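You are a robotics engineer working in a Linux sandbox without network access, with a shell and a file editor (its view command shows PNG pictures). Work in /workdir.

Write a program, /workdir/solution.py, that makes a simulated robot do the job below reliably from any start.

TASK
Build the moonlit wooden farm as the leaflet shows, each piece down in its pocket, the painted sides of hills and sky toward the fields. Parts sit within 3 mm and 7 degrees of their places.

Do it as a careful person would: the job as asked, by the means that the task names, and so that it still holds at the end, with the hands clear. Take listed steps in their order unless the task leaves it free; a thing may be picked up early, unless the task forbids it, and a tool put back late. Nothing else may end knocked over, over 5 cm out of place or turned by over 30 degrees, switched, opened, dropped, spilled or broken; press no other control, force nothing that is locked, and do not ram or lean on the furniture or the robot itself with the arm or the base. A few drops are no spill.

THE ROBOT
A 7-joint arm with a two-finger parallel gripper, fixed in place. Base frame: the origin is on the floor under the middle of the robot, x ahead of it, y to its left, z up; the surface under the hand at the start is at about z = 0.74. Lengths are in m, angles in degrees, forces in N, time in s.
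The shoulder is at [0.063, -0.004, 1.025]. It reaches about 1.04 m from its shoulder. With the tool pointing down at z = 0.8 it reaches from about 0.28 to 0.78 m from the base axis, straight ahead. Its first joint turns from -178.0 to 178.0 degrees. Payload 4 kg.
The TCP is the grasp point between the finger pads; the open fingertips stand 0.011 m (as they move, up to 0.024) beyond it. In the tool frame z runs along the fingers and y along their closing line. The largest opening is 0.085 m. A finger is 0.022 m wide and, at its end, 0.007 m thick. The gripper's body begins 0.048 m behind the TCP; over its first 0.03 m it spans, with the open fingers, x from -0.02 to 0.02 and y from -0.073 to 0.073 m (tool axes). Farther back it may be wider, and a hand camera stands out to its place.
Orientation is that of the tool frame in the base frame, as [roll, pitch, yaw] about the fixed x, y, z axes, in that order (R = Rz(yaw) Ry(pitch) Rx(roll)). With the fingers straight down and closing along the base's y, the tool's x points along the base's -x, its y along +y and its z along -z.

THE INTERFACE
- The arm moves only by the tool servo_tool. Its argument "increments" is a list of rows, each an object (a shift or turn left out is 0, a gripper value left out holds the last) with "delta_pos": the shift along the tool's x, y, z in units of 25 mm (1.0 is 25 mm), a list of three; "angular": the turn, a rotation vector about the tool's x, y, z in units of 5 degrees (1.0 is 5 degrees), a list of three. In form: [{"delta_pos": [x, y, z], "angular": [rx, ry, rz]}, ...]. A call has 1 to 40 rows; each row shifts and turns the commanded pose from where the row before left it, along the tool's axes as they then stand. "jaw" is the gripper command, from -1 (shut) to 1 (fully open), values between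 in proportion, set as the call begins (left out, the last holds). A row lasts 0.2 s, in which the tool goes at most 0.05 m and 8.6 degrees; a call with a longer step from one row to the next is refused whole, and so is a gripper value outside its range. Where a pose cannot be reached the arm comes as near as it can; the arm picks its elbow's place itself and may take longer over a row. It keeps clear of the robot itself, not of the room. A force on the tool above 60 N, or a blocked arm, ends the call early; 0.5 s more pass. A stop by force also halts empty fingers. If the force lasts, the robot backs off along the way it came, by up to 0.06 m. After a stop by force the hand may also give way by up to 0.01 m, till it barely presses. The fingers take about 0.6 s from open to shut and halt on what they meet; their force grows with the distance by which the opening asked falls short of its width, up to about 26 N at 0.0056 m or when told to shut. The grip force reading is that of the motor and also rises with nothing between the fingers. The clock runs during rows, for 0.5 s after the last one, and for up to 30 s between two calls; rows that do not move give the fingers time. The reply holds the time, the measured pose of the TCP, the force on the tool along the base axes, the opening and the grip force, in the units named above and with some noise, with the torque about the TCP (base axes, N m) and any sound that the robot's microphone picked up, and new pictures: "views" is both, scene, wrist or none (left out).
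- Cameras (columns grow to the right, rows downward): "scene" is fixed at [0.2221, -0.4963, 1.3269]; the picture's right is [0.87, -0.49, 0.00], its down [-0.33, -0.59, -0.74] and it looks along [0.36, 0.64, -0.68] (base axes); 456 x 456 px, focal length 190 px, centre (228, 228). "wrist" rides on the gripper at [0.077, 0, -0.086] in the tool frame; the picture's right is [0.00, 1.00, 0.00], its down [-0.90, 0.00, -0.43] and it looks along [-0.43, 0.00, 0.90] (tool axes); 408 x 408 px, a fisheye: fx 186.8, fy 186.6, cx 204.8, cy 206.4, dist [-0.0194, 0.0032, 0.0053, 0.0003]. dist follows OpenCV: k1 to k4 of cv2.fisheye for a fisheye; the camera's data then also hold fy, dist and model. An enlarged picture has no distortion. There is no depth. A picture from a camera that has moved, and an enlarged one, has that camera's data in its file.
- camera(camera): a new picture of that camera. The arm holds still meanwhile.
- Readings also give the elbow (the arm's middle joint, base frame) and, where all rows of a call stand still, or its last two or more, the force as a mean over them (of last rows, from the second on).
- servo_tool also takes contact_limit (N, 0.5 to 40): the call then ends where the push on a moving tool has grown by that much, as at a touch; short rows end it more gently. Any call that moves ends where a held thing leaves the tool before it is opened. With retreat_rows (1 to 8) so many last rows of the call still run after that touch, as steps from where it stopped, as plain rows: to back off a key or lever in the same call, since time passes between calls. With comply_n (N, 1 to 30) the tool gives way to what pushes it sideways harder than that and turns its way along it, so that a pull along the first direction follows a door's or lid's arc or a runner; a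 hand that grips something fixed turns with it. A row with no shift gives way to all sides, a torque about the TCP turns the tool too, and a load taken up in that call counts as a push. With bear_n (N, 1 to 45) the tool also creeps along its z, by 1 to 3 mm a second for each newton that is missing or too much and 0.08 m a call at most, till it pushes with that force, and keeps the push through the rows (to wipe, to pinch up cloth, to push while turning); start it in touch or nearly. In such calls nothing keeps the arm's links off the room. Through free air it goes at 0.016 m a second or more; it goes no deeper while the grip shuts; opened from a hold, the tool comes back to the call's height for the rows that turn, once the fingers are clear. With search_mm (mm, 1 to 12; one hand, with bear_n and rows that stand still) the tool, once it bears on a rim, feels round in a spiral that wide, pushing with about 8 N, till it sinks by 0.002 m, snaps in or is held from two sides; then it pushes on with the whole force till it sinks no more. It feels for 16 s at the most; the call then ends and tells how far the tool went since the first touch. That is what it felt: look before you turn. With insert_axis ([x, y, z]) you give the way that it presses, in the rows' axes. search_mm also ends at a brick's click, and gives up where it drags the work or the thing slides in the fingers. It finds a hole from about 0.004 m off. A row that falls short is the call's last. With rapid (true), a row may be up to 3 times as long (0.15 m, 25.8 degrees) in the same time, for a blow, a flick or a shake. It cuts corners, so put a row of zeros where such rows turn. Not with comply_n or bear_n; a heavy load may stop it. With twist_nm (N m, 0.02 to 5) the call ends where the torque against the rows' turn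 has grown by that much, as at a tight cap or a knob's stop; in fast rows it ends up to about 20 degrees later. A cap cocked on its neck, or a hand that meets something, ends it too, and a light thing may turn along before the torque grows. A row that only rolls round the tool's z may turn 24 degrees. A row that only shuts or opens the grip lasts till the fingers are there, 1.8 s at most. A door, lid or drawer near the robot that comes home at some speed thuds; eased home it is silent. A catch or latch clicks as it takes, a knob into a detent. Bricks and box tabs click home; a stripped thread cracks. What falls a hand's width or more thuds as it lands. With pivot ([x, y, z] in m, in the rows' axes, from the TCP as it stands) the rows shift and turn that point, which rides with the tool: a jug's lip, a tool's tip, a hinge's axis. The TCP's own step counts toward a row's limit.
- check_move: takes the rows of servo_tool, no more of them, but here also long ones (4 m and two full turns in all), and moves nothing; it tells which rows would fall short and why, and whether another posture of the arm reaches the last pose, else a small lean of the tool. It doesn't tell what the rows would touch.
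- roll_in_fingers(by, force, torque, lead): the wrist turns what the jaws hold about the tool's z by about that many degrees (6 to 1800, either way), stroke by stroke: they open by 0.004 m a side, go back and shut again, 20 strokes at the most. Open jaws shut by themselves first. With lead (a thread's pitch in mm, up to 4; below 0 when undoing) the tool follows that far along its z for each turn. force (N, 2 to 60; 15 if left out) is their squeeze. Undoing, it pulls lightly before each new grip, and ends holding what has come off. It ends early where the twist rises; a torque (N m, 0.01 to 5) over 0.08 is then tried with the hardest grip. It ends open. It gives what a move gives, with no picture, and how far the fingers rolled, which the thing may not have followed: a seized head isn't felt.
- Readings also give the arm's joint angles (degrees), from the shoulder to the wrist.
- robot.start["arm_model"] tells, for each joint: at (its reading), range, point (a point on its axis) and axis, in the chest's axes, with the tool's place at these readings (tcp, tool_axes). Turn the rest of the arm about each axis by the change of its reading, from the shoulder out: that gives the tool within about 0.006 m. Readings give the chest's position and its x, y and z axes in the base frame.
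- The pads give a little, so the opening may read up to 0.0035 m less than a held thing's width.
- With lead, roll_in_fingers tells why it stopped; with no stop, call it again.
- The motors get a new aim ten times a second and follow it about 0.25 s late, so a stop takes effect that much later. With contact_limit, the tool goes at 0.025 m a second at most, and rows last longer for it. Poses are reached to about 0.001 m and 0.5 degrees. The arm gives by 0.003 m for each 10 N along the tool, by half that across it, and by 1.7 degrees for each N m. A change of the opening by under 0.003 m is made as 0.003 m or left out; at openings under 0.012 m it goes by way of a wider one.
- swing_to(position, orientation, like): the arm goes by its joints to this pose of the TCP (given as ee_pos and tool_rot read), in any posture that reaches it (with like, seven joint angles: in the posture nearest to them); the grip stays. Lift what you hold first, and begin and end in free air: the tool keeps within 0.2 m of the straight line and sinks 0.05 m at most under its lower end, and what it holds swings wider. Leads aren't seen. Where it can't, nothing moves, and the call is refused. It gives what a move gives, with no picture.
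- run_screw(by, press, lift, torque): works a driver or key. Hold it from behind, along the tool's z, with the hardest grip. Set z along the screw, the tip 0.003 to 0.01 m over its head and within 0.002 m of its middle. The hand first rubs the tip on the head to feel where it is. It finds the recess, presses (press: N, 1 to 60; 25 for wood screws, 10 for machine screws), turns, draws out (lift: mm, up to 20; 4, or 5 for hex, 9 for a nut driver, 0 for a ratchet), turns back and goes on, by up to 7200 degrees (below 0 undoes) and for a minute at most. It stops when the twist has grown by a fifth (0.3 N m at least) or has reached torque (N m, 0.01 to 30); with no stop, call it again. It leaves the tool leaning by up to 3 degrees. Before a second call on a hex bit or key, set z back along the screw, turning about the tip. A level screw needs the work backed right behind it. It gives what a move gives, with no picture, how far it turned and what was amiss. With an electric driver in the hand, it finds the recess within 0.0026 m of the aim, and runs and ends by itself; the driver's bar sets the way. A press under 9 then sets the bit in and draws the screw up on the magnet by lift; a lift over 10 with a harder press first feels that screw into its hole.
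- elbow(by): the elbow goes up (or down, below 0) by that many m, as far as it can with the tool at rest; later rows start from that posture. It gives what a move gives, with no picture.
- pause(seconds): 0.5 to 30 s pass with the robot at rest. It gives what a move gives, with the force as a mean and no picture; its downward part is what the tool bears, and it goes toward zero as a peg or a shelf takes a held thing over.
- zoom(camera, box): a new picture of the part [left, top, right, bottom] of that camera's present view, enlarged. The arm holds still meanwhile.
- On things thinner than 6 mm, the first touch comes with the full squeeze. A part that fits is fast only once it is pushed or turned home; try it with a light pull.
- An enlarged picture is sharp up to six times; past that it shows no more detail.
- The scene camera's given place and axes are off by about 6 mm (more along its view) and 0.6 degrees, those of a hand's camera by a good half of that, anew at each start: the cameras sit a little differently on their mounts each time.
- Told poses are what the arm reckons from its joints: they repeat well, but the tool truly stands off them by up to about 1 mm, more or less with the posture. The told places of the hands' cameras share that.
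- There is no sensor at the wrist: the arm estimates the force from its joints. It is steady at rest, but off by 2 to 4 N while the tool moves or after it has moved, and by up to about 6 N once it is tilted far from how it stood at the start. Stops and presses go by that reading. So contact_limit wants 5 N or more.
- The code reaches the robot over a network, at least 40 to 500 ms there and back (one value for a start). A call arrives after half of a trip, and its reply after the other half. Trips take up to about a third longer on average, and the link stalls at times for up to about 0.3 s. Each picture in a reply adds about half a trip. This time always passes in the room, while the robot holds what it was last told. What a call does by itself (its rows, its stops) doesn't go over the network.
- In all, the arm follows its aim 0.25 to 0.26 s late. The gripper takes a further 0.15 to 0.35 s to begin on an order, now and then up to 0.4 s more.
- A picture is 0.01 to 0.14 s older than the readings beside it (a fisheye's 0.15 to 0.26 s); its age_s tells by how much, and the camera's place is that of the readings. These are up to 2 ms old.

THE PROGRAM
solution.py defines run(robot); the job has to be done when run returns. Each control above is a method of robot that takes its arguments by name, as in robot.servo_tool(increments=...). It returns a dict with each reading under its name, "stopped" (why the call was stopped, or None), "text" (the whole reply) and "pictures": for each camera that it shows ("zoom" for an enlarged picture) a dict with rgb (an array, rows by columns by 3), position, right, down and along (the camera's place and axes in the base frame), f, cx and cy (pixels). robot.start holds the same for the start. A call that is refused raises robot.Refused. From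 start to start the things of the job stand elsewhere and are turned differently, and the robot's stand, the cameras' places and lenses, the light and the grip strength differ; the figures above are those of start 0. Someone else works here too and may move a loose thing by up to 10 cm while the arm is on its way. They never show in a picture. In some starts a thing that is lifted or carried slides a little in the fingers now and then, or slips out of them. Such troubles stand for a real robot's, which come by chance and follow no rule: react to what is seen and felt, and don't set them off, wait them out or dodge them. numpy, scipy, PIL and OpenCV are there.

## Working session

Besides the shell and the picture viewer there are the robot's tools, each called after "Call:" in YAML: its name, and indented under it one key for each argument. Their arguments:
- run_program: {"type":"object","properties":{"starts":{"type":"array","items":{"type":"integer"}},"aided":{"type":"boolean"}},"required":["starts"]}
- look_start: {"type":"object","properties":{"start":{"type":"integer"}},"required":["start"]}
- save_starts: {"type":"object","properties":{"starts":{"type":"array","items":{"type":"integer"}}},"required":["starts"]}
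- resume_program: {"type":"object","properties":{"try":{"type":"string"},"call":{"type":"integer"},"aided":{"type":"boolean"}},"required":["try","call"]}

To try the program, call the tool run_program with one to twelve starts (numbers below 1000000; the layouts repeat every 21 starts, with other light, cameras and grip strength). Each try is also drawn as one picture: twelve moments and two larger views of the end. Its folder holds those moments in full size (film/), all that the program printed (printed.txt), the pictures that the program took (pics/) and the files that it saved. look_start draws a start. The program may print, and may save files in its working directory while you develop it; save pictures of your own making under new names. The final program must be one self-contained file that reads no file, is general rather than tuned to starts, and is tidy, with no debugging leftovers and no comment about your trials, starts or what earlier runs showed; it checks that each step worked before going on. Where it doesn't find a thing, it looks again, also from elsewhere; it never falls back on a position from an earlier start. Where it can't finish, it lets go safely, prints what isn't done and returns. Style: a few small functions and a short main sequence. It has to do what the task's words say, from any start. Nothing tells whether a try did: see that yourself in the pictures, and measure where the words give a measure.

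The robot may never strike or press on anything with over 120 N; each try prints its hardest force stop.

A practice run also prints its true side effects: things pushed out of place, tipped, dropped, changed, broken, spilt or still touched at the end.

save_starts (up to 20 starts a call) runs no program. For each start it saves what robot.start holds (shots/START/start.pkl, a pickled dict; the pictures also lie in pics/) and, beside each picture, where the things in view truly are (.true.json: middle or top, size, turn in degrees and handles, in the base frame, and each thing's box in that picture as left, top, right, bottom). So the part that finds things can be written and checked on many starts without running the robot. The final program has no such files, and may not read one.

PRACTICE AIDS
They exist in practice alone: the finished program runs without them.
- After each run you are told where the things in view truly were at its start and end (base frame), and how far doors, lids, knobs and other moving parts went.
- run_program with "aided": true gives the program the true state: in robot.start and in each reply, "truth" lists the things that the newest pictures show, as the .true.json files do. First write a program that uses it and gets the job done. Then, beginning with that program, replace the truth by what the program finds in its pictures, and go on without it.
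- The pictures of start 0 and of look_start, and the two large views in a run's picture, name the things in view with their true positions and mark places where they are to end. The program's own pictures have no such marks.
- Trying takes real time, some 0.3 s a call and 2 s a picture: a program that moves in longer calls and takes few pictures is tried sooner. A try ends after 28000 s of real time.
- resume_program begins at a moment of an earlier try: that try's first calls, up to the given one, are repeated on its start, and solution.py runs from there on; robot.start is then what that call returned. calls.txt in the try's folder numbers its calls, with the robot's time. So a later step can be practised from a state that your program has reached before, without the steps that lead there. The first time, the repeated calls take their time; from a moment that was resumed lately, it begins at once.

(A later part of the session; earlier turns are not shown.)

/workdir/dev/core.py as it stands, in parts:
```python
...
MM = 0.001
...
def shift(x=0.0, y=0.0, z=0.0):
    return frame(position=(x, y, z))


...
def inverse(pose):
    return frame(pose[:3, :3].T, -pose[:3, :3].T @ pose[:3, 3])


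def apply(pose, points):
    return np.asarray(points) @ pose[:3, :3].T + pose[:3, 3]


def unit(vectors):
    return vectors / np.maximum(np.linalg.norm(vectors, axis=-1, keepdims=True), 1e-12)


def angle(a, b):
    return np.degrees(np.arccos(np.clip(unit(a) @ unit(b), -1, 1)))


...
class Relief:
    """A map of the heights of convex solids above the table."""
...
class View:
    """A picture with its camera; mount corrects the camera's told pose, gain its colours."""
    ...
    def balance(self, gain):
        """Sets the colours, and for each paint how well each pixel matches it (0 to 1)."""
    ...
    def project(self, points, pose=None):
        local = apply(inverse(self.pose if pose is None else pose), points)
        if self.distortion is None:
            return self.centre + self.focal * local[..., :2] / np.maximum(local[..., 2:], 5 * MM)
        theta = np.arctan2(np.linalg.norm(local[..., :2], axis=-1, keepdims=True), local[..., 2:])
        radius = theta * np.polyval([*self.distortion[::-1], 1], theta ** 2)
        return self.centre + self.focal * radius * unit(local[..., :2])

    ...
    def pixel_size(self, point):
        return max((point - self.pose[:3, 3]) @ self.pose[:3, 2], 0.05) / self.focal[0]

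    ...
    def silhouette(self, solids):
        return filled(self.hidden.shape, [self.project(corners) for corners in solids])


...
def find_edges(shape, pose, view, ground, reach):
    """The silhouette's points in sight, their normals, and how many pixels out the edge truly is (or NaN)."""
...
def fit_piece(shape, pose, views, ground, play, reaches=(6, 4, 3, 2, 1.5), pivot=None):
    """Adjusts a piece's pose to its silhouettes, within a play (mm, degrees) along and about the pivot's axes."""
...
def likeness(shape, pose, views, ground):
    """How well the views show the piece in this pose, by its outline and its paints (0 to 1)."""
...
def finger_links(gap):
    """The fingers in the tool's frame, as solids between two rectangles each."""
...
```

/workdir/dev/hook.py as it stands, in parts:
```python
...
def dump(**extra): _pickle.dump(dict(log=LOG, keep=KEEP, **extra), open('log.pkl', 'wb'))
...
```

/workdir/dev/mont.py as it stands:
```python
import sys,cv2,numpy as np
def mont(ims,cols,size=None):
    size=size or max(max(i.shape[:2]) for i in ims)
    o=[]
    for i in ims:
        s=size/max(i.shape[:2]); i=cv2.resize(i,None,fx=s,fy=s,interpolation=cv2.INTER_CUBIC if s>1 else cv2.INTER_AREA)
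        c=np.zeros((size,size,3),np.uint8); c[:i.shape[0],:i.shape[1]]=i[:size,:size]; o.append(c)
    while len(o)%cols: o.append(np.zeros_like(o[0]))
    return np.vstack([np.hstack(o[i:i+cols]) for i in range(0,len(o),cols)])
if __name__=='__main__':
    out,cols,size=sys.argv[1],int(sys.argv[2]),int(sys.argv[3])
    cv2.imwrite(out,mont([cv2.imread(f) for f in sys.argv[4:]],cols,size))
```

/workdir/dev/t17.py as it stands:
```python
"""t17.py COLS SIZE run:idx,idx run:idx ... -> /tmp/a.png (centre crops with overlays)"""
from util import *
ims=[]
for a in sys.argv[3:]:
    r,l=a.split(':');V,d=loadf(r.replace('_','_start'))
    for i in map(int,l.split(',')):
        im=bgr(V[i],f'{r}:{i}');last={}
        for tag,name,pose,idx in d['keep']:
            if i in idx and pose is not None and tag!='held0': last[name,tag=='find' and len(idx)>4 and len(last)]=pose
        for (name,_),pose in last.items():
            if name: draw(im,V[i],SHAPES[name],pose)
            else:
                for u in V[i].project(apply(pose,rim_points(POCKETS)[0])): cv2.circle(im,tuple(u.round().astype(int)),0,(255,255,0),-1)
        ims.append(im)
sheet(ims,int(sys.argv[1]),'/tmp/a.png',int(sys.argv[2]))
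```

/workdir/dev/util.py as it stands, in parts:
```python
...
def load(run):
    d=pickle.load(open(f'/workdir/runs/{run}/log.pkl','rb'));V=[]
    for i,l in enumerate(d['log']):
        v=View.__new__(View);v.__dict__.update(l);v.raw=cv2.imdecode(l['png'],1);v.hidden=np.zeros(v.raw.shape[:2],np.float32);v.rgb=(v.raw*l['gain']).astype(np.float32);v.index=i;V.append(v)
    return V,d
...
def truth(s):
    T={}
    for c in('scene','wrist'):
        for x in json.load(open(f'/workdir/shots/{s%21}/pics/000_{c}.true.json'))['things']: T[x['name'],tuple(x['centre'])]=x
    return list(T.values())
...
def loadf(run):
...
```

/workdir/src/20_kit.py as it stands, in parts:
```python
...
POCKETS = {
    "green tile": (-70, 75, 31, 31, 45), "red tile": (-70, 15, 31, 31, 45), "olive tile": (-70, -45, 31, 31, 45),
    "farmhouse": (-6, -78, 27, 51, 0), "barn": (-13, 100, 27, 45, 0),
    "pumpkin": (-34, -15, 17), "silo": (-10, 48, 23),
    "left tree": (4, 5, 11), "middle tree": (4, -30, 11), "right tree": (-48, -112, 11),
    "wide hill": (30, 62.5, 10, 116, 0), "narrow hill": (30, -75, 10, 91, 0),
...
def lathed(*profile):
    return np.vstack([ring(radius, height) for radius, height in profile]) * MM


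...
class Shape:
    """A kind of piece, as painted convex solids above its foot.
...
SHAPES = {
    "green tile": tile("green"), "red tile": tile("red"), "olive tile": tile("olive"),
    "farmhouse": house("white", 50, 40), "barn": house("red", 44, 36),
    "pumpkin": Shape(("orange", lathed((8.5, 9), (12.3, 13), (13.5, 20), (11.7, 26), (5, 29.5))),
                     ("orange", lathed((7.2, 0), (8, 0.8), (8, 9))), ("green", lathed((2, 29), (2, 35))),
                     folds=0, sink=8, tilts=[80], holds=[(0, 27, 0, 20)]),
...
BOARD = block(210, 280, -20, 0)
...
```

```bash
cd /workdir/dev && cat > t19.py <<'EOF'
"""collects the seat views of run 018 with their true heights"""
from util import *
out={}
for s in (0,1,2,4,5,7,8,13):
    V,d=loadf(f'018_start{s}');seen=set()
    for k,(tag,name,pose,idx) in enumerate(d['keep']):
        if tag in('board','plank'): B=pose
        if tag=='board': B0=pose
        if tag=='seat' and abs(B[2,3]-B0[2,3])<.003 and (name,tuple(pose[:2,3].round(2))) not in seen:
            seen.add((name,tuple(pose[:2,3].round(2))))
            vs=[V[i] for i in idx]
            out.setdefault(name,[]).append((s,pose,B,idx))
pickle.dump(out,open('/tmp/seats.pkl','wb'))
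EOF
cat > t20.py <<'EOF'
from util import *
S=pickle.load(open('/tmp/seats.pkl','rb'));R={}
def VV(s):
    if s not in R: R[s]=loadf(f'018_start{s}')[0]
    return R[s]
for name in ('sky','olive hill','wide hill','narrow hill'):
    sh=SHAPES[name];P=[]
    for s,pose,B,idx in S[name]:
        if (s,name)==(8,'sky'): continue
        seat=B@shift(POCKETS[name][0]*MM,POCKETS[name][1]*MM,-.008);g=Relief([apply(B,BOARD)])
        for i in idx:
            v=VV(s)[i];pts,n,off=find_edges(sh,seat,v,g,4);ok=~np.isnan(off)
            px=v.project(apply(seat,pts));dz=((v.project(apply(seat,pts+MM*Z))-px)*n).sum(1)
            ok&=(dz*v.pixel_size(apply(seat,sh.middle))/MM>.25)&(np.abs(pts[:,1])<sh.size[1]/2-MM)
            P.append(np.c_[pts[ok,1:]*1000,off[ok]/dz[ok]])
    P=np.vstack(P);print(name)
    print(' '.join('%d:%.1f(%+.1f)'%(y,np.median(P[m,1]+P[m,2]),np.median(P[m,2])) for y in range(-115,120,10) for m in [np.abs(P[:,0]-y)<3] if m.sum()>4))
EOF
OMP_NUM_THREADS=1 python3 t19.py; OMP_NUM_THREADS=1 python3 t20.py; python3 -c "
import pickle;S=pickle.load(open('/tmp/seats.pkl','rb'))
for n in ('sky','tree','chimney','moon'): print(n,[(s,i) for s,_,_,i in S[n]][:6])"
```

```text
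sky [(0, [184, 185, 186, 187]), (1, [30, 31, 32, 33]), (1, [248, 249, 250, 251]), (2, [179, 180, 181, 182]), (4, [307, 308, 309, 310]), (5, [358, 359, 360, 361])]
tree [(0, [99, 100]), (0, [106, 107]), (0, [113, 114]), (1, [133, 134]), (1, [180, 181]), (1, [195, 196])]
chimney [(0, [125, 126]), (1, [203, 204]), (2, [127, 128]), (4, [133, 134]), (5, [121, 122]), (8, [185, 186])]
moon [(0, [173, 174]), (1, [237, 238]), (2, [161, 162]), (2, [168, 169]), (4, [296, 297]), (5, [232, 233])]bash:  4815 Killed                     OMP_NUM_THREADS=1 python3 t20.py
```

```bash
cd /workdir/dev && cat >> util.py <<'EOF'
def loadf(run):
    d=pickle.load(open(f'/workdir/runs/{run}/log.pkl','rb'))
    class L:
        @functools.lru_cache(10)
        def one(s,i):
            l=d['log'][i];v=View.__new__(View);v.__dict__.update(l);v.raw=cv2.imdecode(l['png'],1);v.hidden=np.zeros(v.raw.shape[:2],np.float32);v.index=i
            v.balance(v.gain if np.ndim(v.gain) else d['log'][-1]['gain']);v.hidden=v.silhouette([apply(v.tool,l) for l in finger_links(v.gap)]);return v
        def __getitem__(s,i): return [s.one(k) for k in range(*i.indices(len(s)))] if isinstance(i,slice) else [s.one(k) for k in i] if isinstance(i,(list,tuple)) else s.one(i)
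        def __len__(s): return len(d['log'])
    return L(),d
@functools.lru_cache(1)
def RUN(r,s): return loadf(f'{r}_start{s}')
EOF
sed -i 's/^    if s not in R.*$//; s/return R\[s\]/return RUN("018",s)[0]/' t20.py; sed -i 's/        for i in idx:/        import gc;gc.collect()\n        for i in idx:/' t20.py; free -m | head -2; OMP_NUM_THREADS=1 python3 t20.py;  OMP_NUM_THREADS=1 python3 t17.py 4 380 018_2:179,180,181,182,161,162,127,128
```

```text
               total        used        free      shared  buff/cache   available
Mem:            3984         299        3760          13          96        3684
sky
-115:129.9(+2.3) -105:131.5(+2.7) -95:133.7(+2.6) -85:136.3(+3.1) -75:137.5(+2.4) -65:139.0(+2.9) -55:140.1(+3.5) -45:141.2(+4.0) -35:141.9(+4.4) -25:141.6(+3.7) -15:141.8(+3.5) -5:141.0(+2.2) 5:141.1(+2.3) 15:142.1(+3.8) 25:141.4(+3.5) 35:141.1(+3.7) 45:140.7(+3.7) 55:140.0(+3.3) 65:139.2(+3.0) 75:138.0(+3.0) 85:136.5(+3.4) 95:134.0(+3.0) 105:132.3(+2.9) 115:130.2(+2.9)
olive hill
-105:93.3(+0.6) -95:91.5(+0.5) -85:89.3(+0.2) -75:87.0(-0.6) -65:84.7(-1.1) -55:83.2(-0.9) -45:82.3(-0.1) -35:82.1(+1.3) -25:82.5(+1.9) -15:83.0(+0.6) -5:83.8(+0.3) 5:85.8(+0.5) 15:87.7(+0.4) 25:90.0(+0.8) 35:91.7(+0.4) 45:92.9(-0.3) 55:93.6(-0.4) 65:93.6(+0.8) 75:92.5(+0.8) 85:90.6(+0.4) 95:87.5(+0.4) 105:83.6(+0.1) 115:80.7(+0.3)
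wide hill
-55:38.3(+1.5) -45:43.1(+1.4) -35:48.0(+0.8) -25:53.3(+0.8) -15:59.2(+1.4) -5:64.7(+1.6) 5:68.3(+1.2) 15:71.4(+1.3) 25:73.0(+1.0) 35:73.8(+1.3) 45:74.2(+1.1) 55:74.0(+0.4)
narrow hill
-45:71.7(+0.1) -35:70.8(+0.3) -25:70.1(+1.3) -15:68.0(+0.8) -5:65.5(+0.9) 5:62.0(+1.6) 15:57.3(+1.0) 25:51.1(+0.2) 35:44.2(+0.3) 45:38.5(+0.1)
```

View /tmp/a.png

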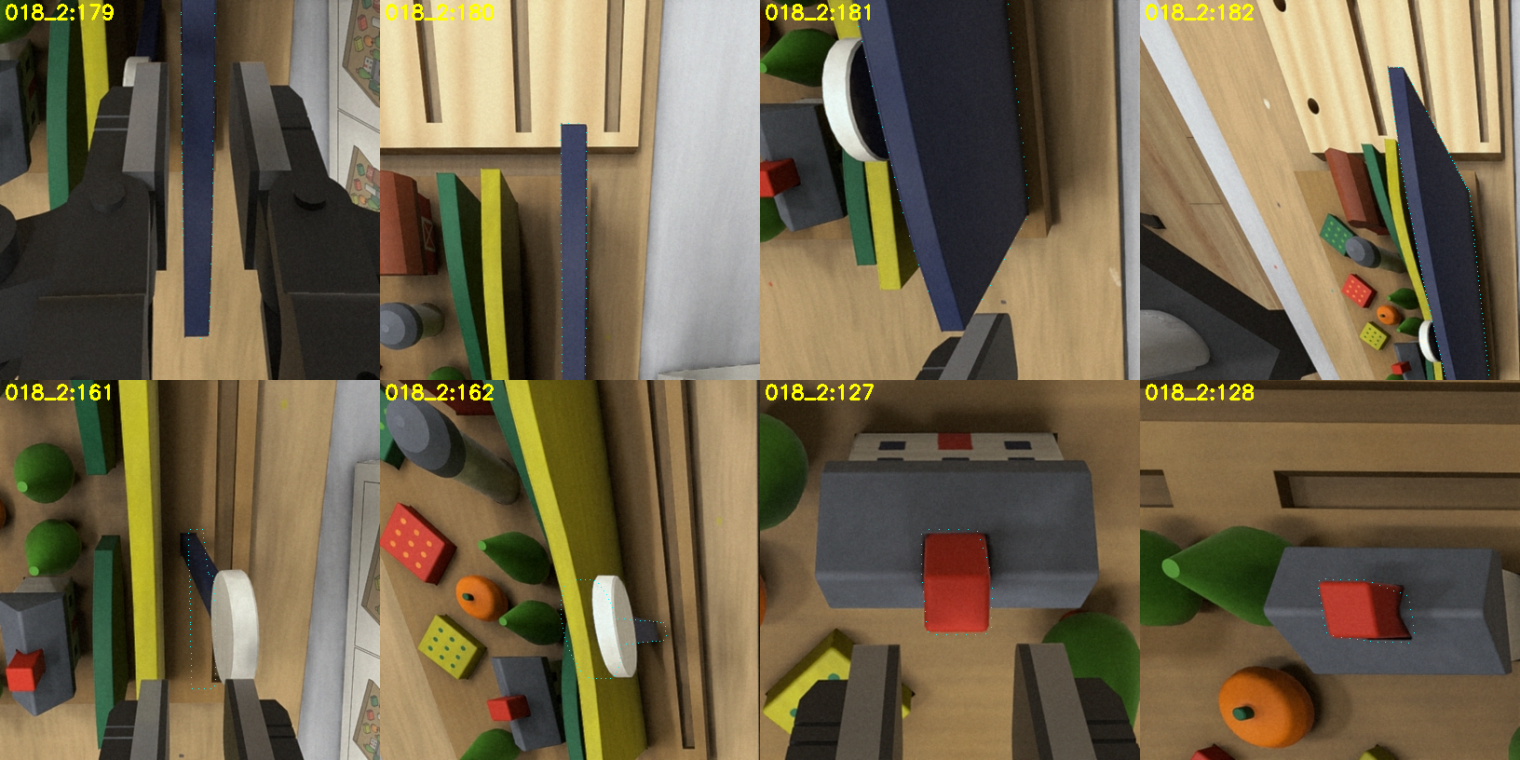

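```bash
cd /workdir/dev && for s in 0 1 2 4 5 7 8 13; do grep -A8 "STEP moon" ../runs/018_start$s/out.txt | grep " down \| seat " | head -2 | cut -c12-80 | paste - - | awk '{$1=$1};1'; done
cat > t21.py <<'EOF'
"""radial/axial residuals of round pieces by height"""
from util import *
import gc
def run(name,shape=None,tags=('seat',),runs=(0,1,2,4,5,7,8,13)):
    sh=shape or SHAPES[name];P=[];Zs=[]
    for s in runs:
        V,d=RUN('018',s);gc.collect();n=0
        for tag,nm,pose,idx in d['keep']:
            if tag=='board': B=pose;g=Relief([apply(B,BOARD)])
            if tag in tags and nm==name and n<2:
                n+=1;vs=V[idx];c=apply(pose,sh.middle)
                p=fit_piece(sh,shift(c[0],c[1],B[2,3]-.008+(.056 if name=='dome' else 0)),vs,g,(.2,.2,.01,.01,.01,.01),(3,2))
                Zs.append((fit_piece(sh,p,vs,g,(2,2,3,8,8,3),(5,3,1.5,1))-p)[2,3]*1000)
                for v in vs:
                    pts,nn,off=find_edges(sh,p,v,g,2);ok=~np.isnan(off)
                    P.append(np.c_[pts[ok,2]*1000,off[ok]*v.pixel_size(c)*1000])
    P=np.vstack(P);print(name,np.round(Zs,1))
    print(' '.join('%d:%+.1f'%(z,np.median(P[m,1])) for z in range(0,70,2) for m in [np.abs(P[:,0]-z)<=1] if m.sum()>4))
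if __name__=='__main__': run('tree');run('dome')
EOF
OMP_NUM_THREADS=1 python3 t21.py; grep -B1 "plan ASIDE" ../runs/018_start[124]/out.txt | grep inspect | cut -c13-110 | awk '{$1=$1};1'
```

```text
down n 7 [ 0.3 0. -11.8] [ 0.1 -0.3 -1.6] [0.5, -0.4, -0.7] j3 seat 0.86 [-0.5 -0.6 0.9] [1. 0.2 0.1]
down n 5 [ -0.1 -0.3 -11.3] [ 0.2 -0.2 -0.7] [0.7, 0.6, 2.1] j3 -1 seat 0.84 [0. 1.4 0.9] [-1.1 0. 0.1]
down n 0 [ 0.1 0. -10.8] [-0.2 -0. -0.5] [-1.0, -0.5, 1.4] j3 seat 0.05 [-3.5 0.2 -0.6] [-0.7 0.6 0.7]
down n 6 [ -0.3 0.1 -11. ] [-0.2 -0.1 -1.1] [1.7, -0.5, 0.9] j3 - seat 0.78 [-0. 0.4 0.5] [ 0.2 -0.1 0.1]
down n 3 [ -0.1 -0.3 -10.6] [-0.3 0.7 -1.5] [0.9, 1.1, 0.9] j3 -8 seat 0.50 [ 6.4 0.3 -4.8] [-0.1 6.3 -3.8]
down n 7 [ -0.2 -0.2 -11.8] [-0.1 -0.2 -1.8] [1.3, -1.4, 2.6] j3 - seat 0.84 [-0.1 0.3 1. ] [-0.2 -0.1 -0. ]
down n 5 [ 0.3 0.2 -11.6] [ 0.2 -0.2 -0.7] [0.7, 0.5, 0.3] j3 -7 seat 0.87 [-1.8 -0.5 1.2] [-0. -1.8 -0.2]
down n 0 [ 0.2 -0.1 -11.2] [ 0.3 0.7 -7.5] [-0.6, 0.2, 1.5] j3 -
tree [1.9 2.  1.8 1.5 1.3 1.5 2.5 1.9 0.9 1.2 1.4 1.4 2.1 2.1 0.9 2.1]
22:-0.2 24:-0.1 26:+0.2 28:-0.1 30:+0.2 32:+0.3 34:+0.3 36:+0.4 38:+0.4 40:+0.4 42:+0.3 44:+0.4 46:+0.2 48:+0.4 50:+0.3 52:+0.3 54:+0.4 56:+0.4 58:+0.3 60:+0.4 62:+0.4 64:+0.4 66:+0.5
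dome [ 0.  -0.4 -0.6  0.1 -0.7 -0.5 -0.6 -0.4]
0:+0.1 2:+0.1 4:-0.1 6:+0.1 8:-0.0 10:-0.0 18:-0.2
start1/out.txt- 533 v90 inspect 0.93 0.92 [ -56.9 -422. -17.4] tilt 90 moved 56.73
start1/out.txt- 582 v94 inspect 0.94 0.90 [ 40.5 -264.5 -8.5] tilt 90 moved 2.45
start1/out.txt- 952 v151 inspect 0.86 0.86 [163.2 178.9 -27.2] tilt 0 moved 0.29
start1/out.txt- 1055 v168 inspect 0.00 0.83 [ -32.8 -306.6 2.2] tilt 107 moved 28.43
start1/out.txt- 1106 v172 inspect 0.85 0.82 [ 22.7 -317.7 1.9] tilt 107 moved 11.49
start1/out.txt- 1213 v183 inspect 0.81 0.77 [200.3 96.8 -7. ] tilt 107 moved 1.36
start1/out.txt- 1258 v187 inspect 0.87 0.84 [ 11.8 -315.8 2. ] tilt 107 moved 0.43
start2/out.txt- 621 v107 inspect 0.86 0.82 [197.7 75.5 -6.6] tilt 107 moved 0.60
start2/out.txt- 664 v111 inspect 0.85 0.82 [ -67.1 -297.5 2.4] tilt 107 moved 2.39
start4/out.txt- 770 v111 inspect 0.85 0.81 [-51.9 328.9 17.1] tilt 107 moved 0.88
start4/out.txt- 815 v115 inspect 0.80 0.77 [ -73.7 -263.4 3. ] tilt 107 moved 10.86
```

```bash
cd /workdir/dev && cat > t22.py <<'EOF'
from util import *
import gc
def fit(name,paint,prof,rest,runs):
    sets=[]
    for s in runs:
        V,d=RUN('018',s);gc.collect();n=0
        for k,(tag,nm,pose,idx) in enumerate(d['keep']):
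            if tag=='board': B=pose;n=1
            if n and n<6 and nm==name and pose is not None and (tag=='seat' and n<3 or tag=='find' and pose[2,2]<.5):
                n+=1;vs=V[idx]
                for v in vs: v.paints={p:v.paints[p] for p in (paint,'bark')}
                if tag=='seat': c=apply(pose,SHAPES[name].middle);pose=shift(c[0],c[1],B[2,3]-.008+(.056 if name=='dome' else 0))
                sets.append([tag,pose,vs])
    g=Relief();prof=np.array(prof,float)
    for it in range(4):
        sh=Shape((paint,lathed(*prof)),*rest,folds=0,sink=8,tilts=[],holds=[]);E=[];sc=[]
        for e in sets:
            tag,pose,vs=e
            e[1]=p=fit_piece(sh,pose,vs,g,(1,1,.01,.01,.01,.01) if tag=='seat' else (3,3,3,8,8,8),(4,3,2,1));sc.append(likeness(sh,p,vs,g))
            for v in vs:
                pts,nn,off=find_edges(Shape((paint,lathed(*prof)),folds=0,sink=8,tilts=[],holds=[]),p,v,g,2);ok=~np.isnan(off);pts,nn,off=pts[ok],nn[ok],off[ok]
                px=v.project(apply(p,pts))+off[:,None]*nn;T=inverse(p)@v.pose
                ray=np.c_[(px-v.centre)/v.focal,np.ones(len(px))];N=unit(np.cross(ray,np.c_[nn[:,1],-nn[:,0],0*off]));N*=np.sign((N[:,:2]*nn).sum(1))[:,None];N=N@T[:3,:3].T
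                E.append(np.c_[np.hypot(N[:,0],N[:,1]),N[:,2],N@T[:3,3]*1000])
        E=np.vstack(E);p0=prof.ravel()
        r=least_squares(lambda x:np.r_[(E[:,:2]@x.reshape(-1,2).T).max(1)-E[:,2],.05*(x-p0)],p0,loss='cauchy',f_scale=.2);prof=r.x.reshape(-1,2)
        print(name,np.round(np.mean(sc),3),np.median(np.abs(r.fun)).round(3),prof.round(1).tolist())
    print([round(angle(Z,e[1][:3,2])) for e in sets])
fit('dome','grey',[(13,0),(12,8),(9,15),(4.5,20.5),(.5,23)],[],(8,0,2,13))
fit('tree','leaf',[(7,17),(13,22.8),(12.9,31.5),(1.9,65)],[("bark", lathed((5, 0), (5, 18)))],(1,2,4,13))
EOF
OMP_NUM_THREADS=1 python3 t22.py; grep -h -i -o '"name": "\(silo dome\|wooden tree\)[^}]*' ../shots/*/pics/*.true.json ../runs/*/pics/*.true.json 2>/dev/null | head -1; python3 -c "
from util import *
print({x['name']:x['size'] for s in range(21) for x in truth(s)})"
```

```text
dome 0.564 0.208 [[13.3, -0.6], [12.5, 9.3], [10.2, 14.1], [3.9, 20.0], [0.8, 22.8]]
dome 0.783 0.154 [[13.1, -0.7], [12.6, 9.4], [10.6, 13.7], [4.9, 19.3], [-1.0, 23.0]]
dome 0.816 0.138 [[13.0, -0.9], [12.7, 9.6], [10.6, 14.0], [4.7, 19.1], [-1.0, 23.0]]
dome 0.84 0.108 [[12.9, -1.0], [12.8, 9.8], [10.4, 14.4], [4.7, 19.1], [-1.0, 23.3]]
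[119, 149, 150, 150, 117, 0, 0, 0]
tree 0.815 0.115 [[8.4, 17.9], [12.6, 22.3], [12.9, 31.8], [2.1, 65.0]]
tree 0.836 0.115 [[11.8, 21.3], [12.6, 22.8], [13.0, 31.5], [2.2, 65.1]]
tree 0.876 0.109 [[11.8, 21.2], [12.7, 23.3], [13.1, 31.4], [2.2, 65.2]]
tree 0.877 0.113 [[11.8, 21.2], [12.7, 23.3], [13.0, 31.9], [2.3, 65.3]]
[0, 109, 109, 108, 108, 0, 0, 109, 109, 0, 0, 109, 109, 0, 0]
"name": "wooden tree", "centre": [0.363, 0.414, 0.782], "size": [0.026, 0.026, 0.066], "yaw": 59.0, "tilt": 0, "foot_top_z": [0.749, 0.815], "box": [163, 188, 168, 200]
{'night sky panel': [0.24, 0.009, 0.139], 'olive hill panel': [0.24, 0.009, 0.096], 'wide green hill': [0.115, 0.009, 0.074], 'narrow green hill': [0.09, 0.009, 0.072], 'wooden moon': [0.04, 0.008, 0.136], 'wooden tree': [0.026, 0.026, 0.066], 'green field tile': [0.03, 0.03, 0.018], 'red field tile': [0.03, 0.03, 0.018], 'olive field tile': [0.03, 0.03, 0.018], 'wooden barn': [0.044, 0.026, 0.041], 'barn roof': [0.05, 0.032, 0.023], 'wooden farmhouse': [0.05, 0.026, 0.045], 'farmhouse roof': [0.056, 0.032, 0.025], 'wooden chimney': [0.012, 0.012, 0.028], 'wooden silo': [0.022, 0.022, 0.062]}
```

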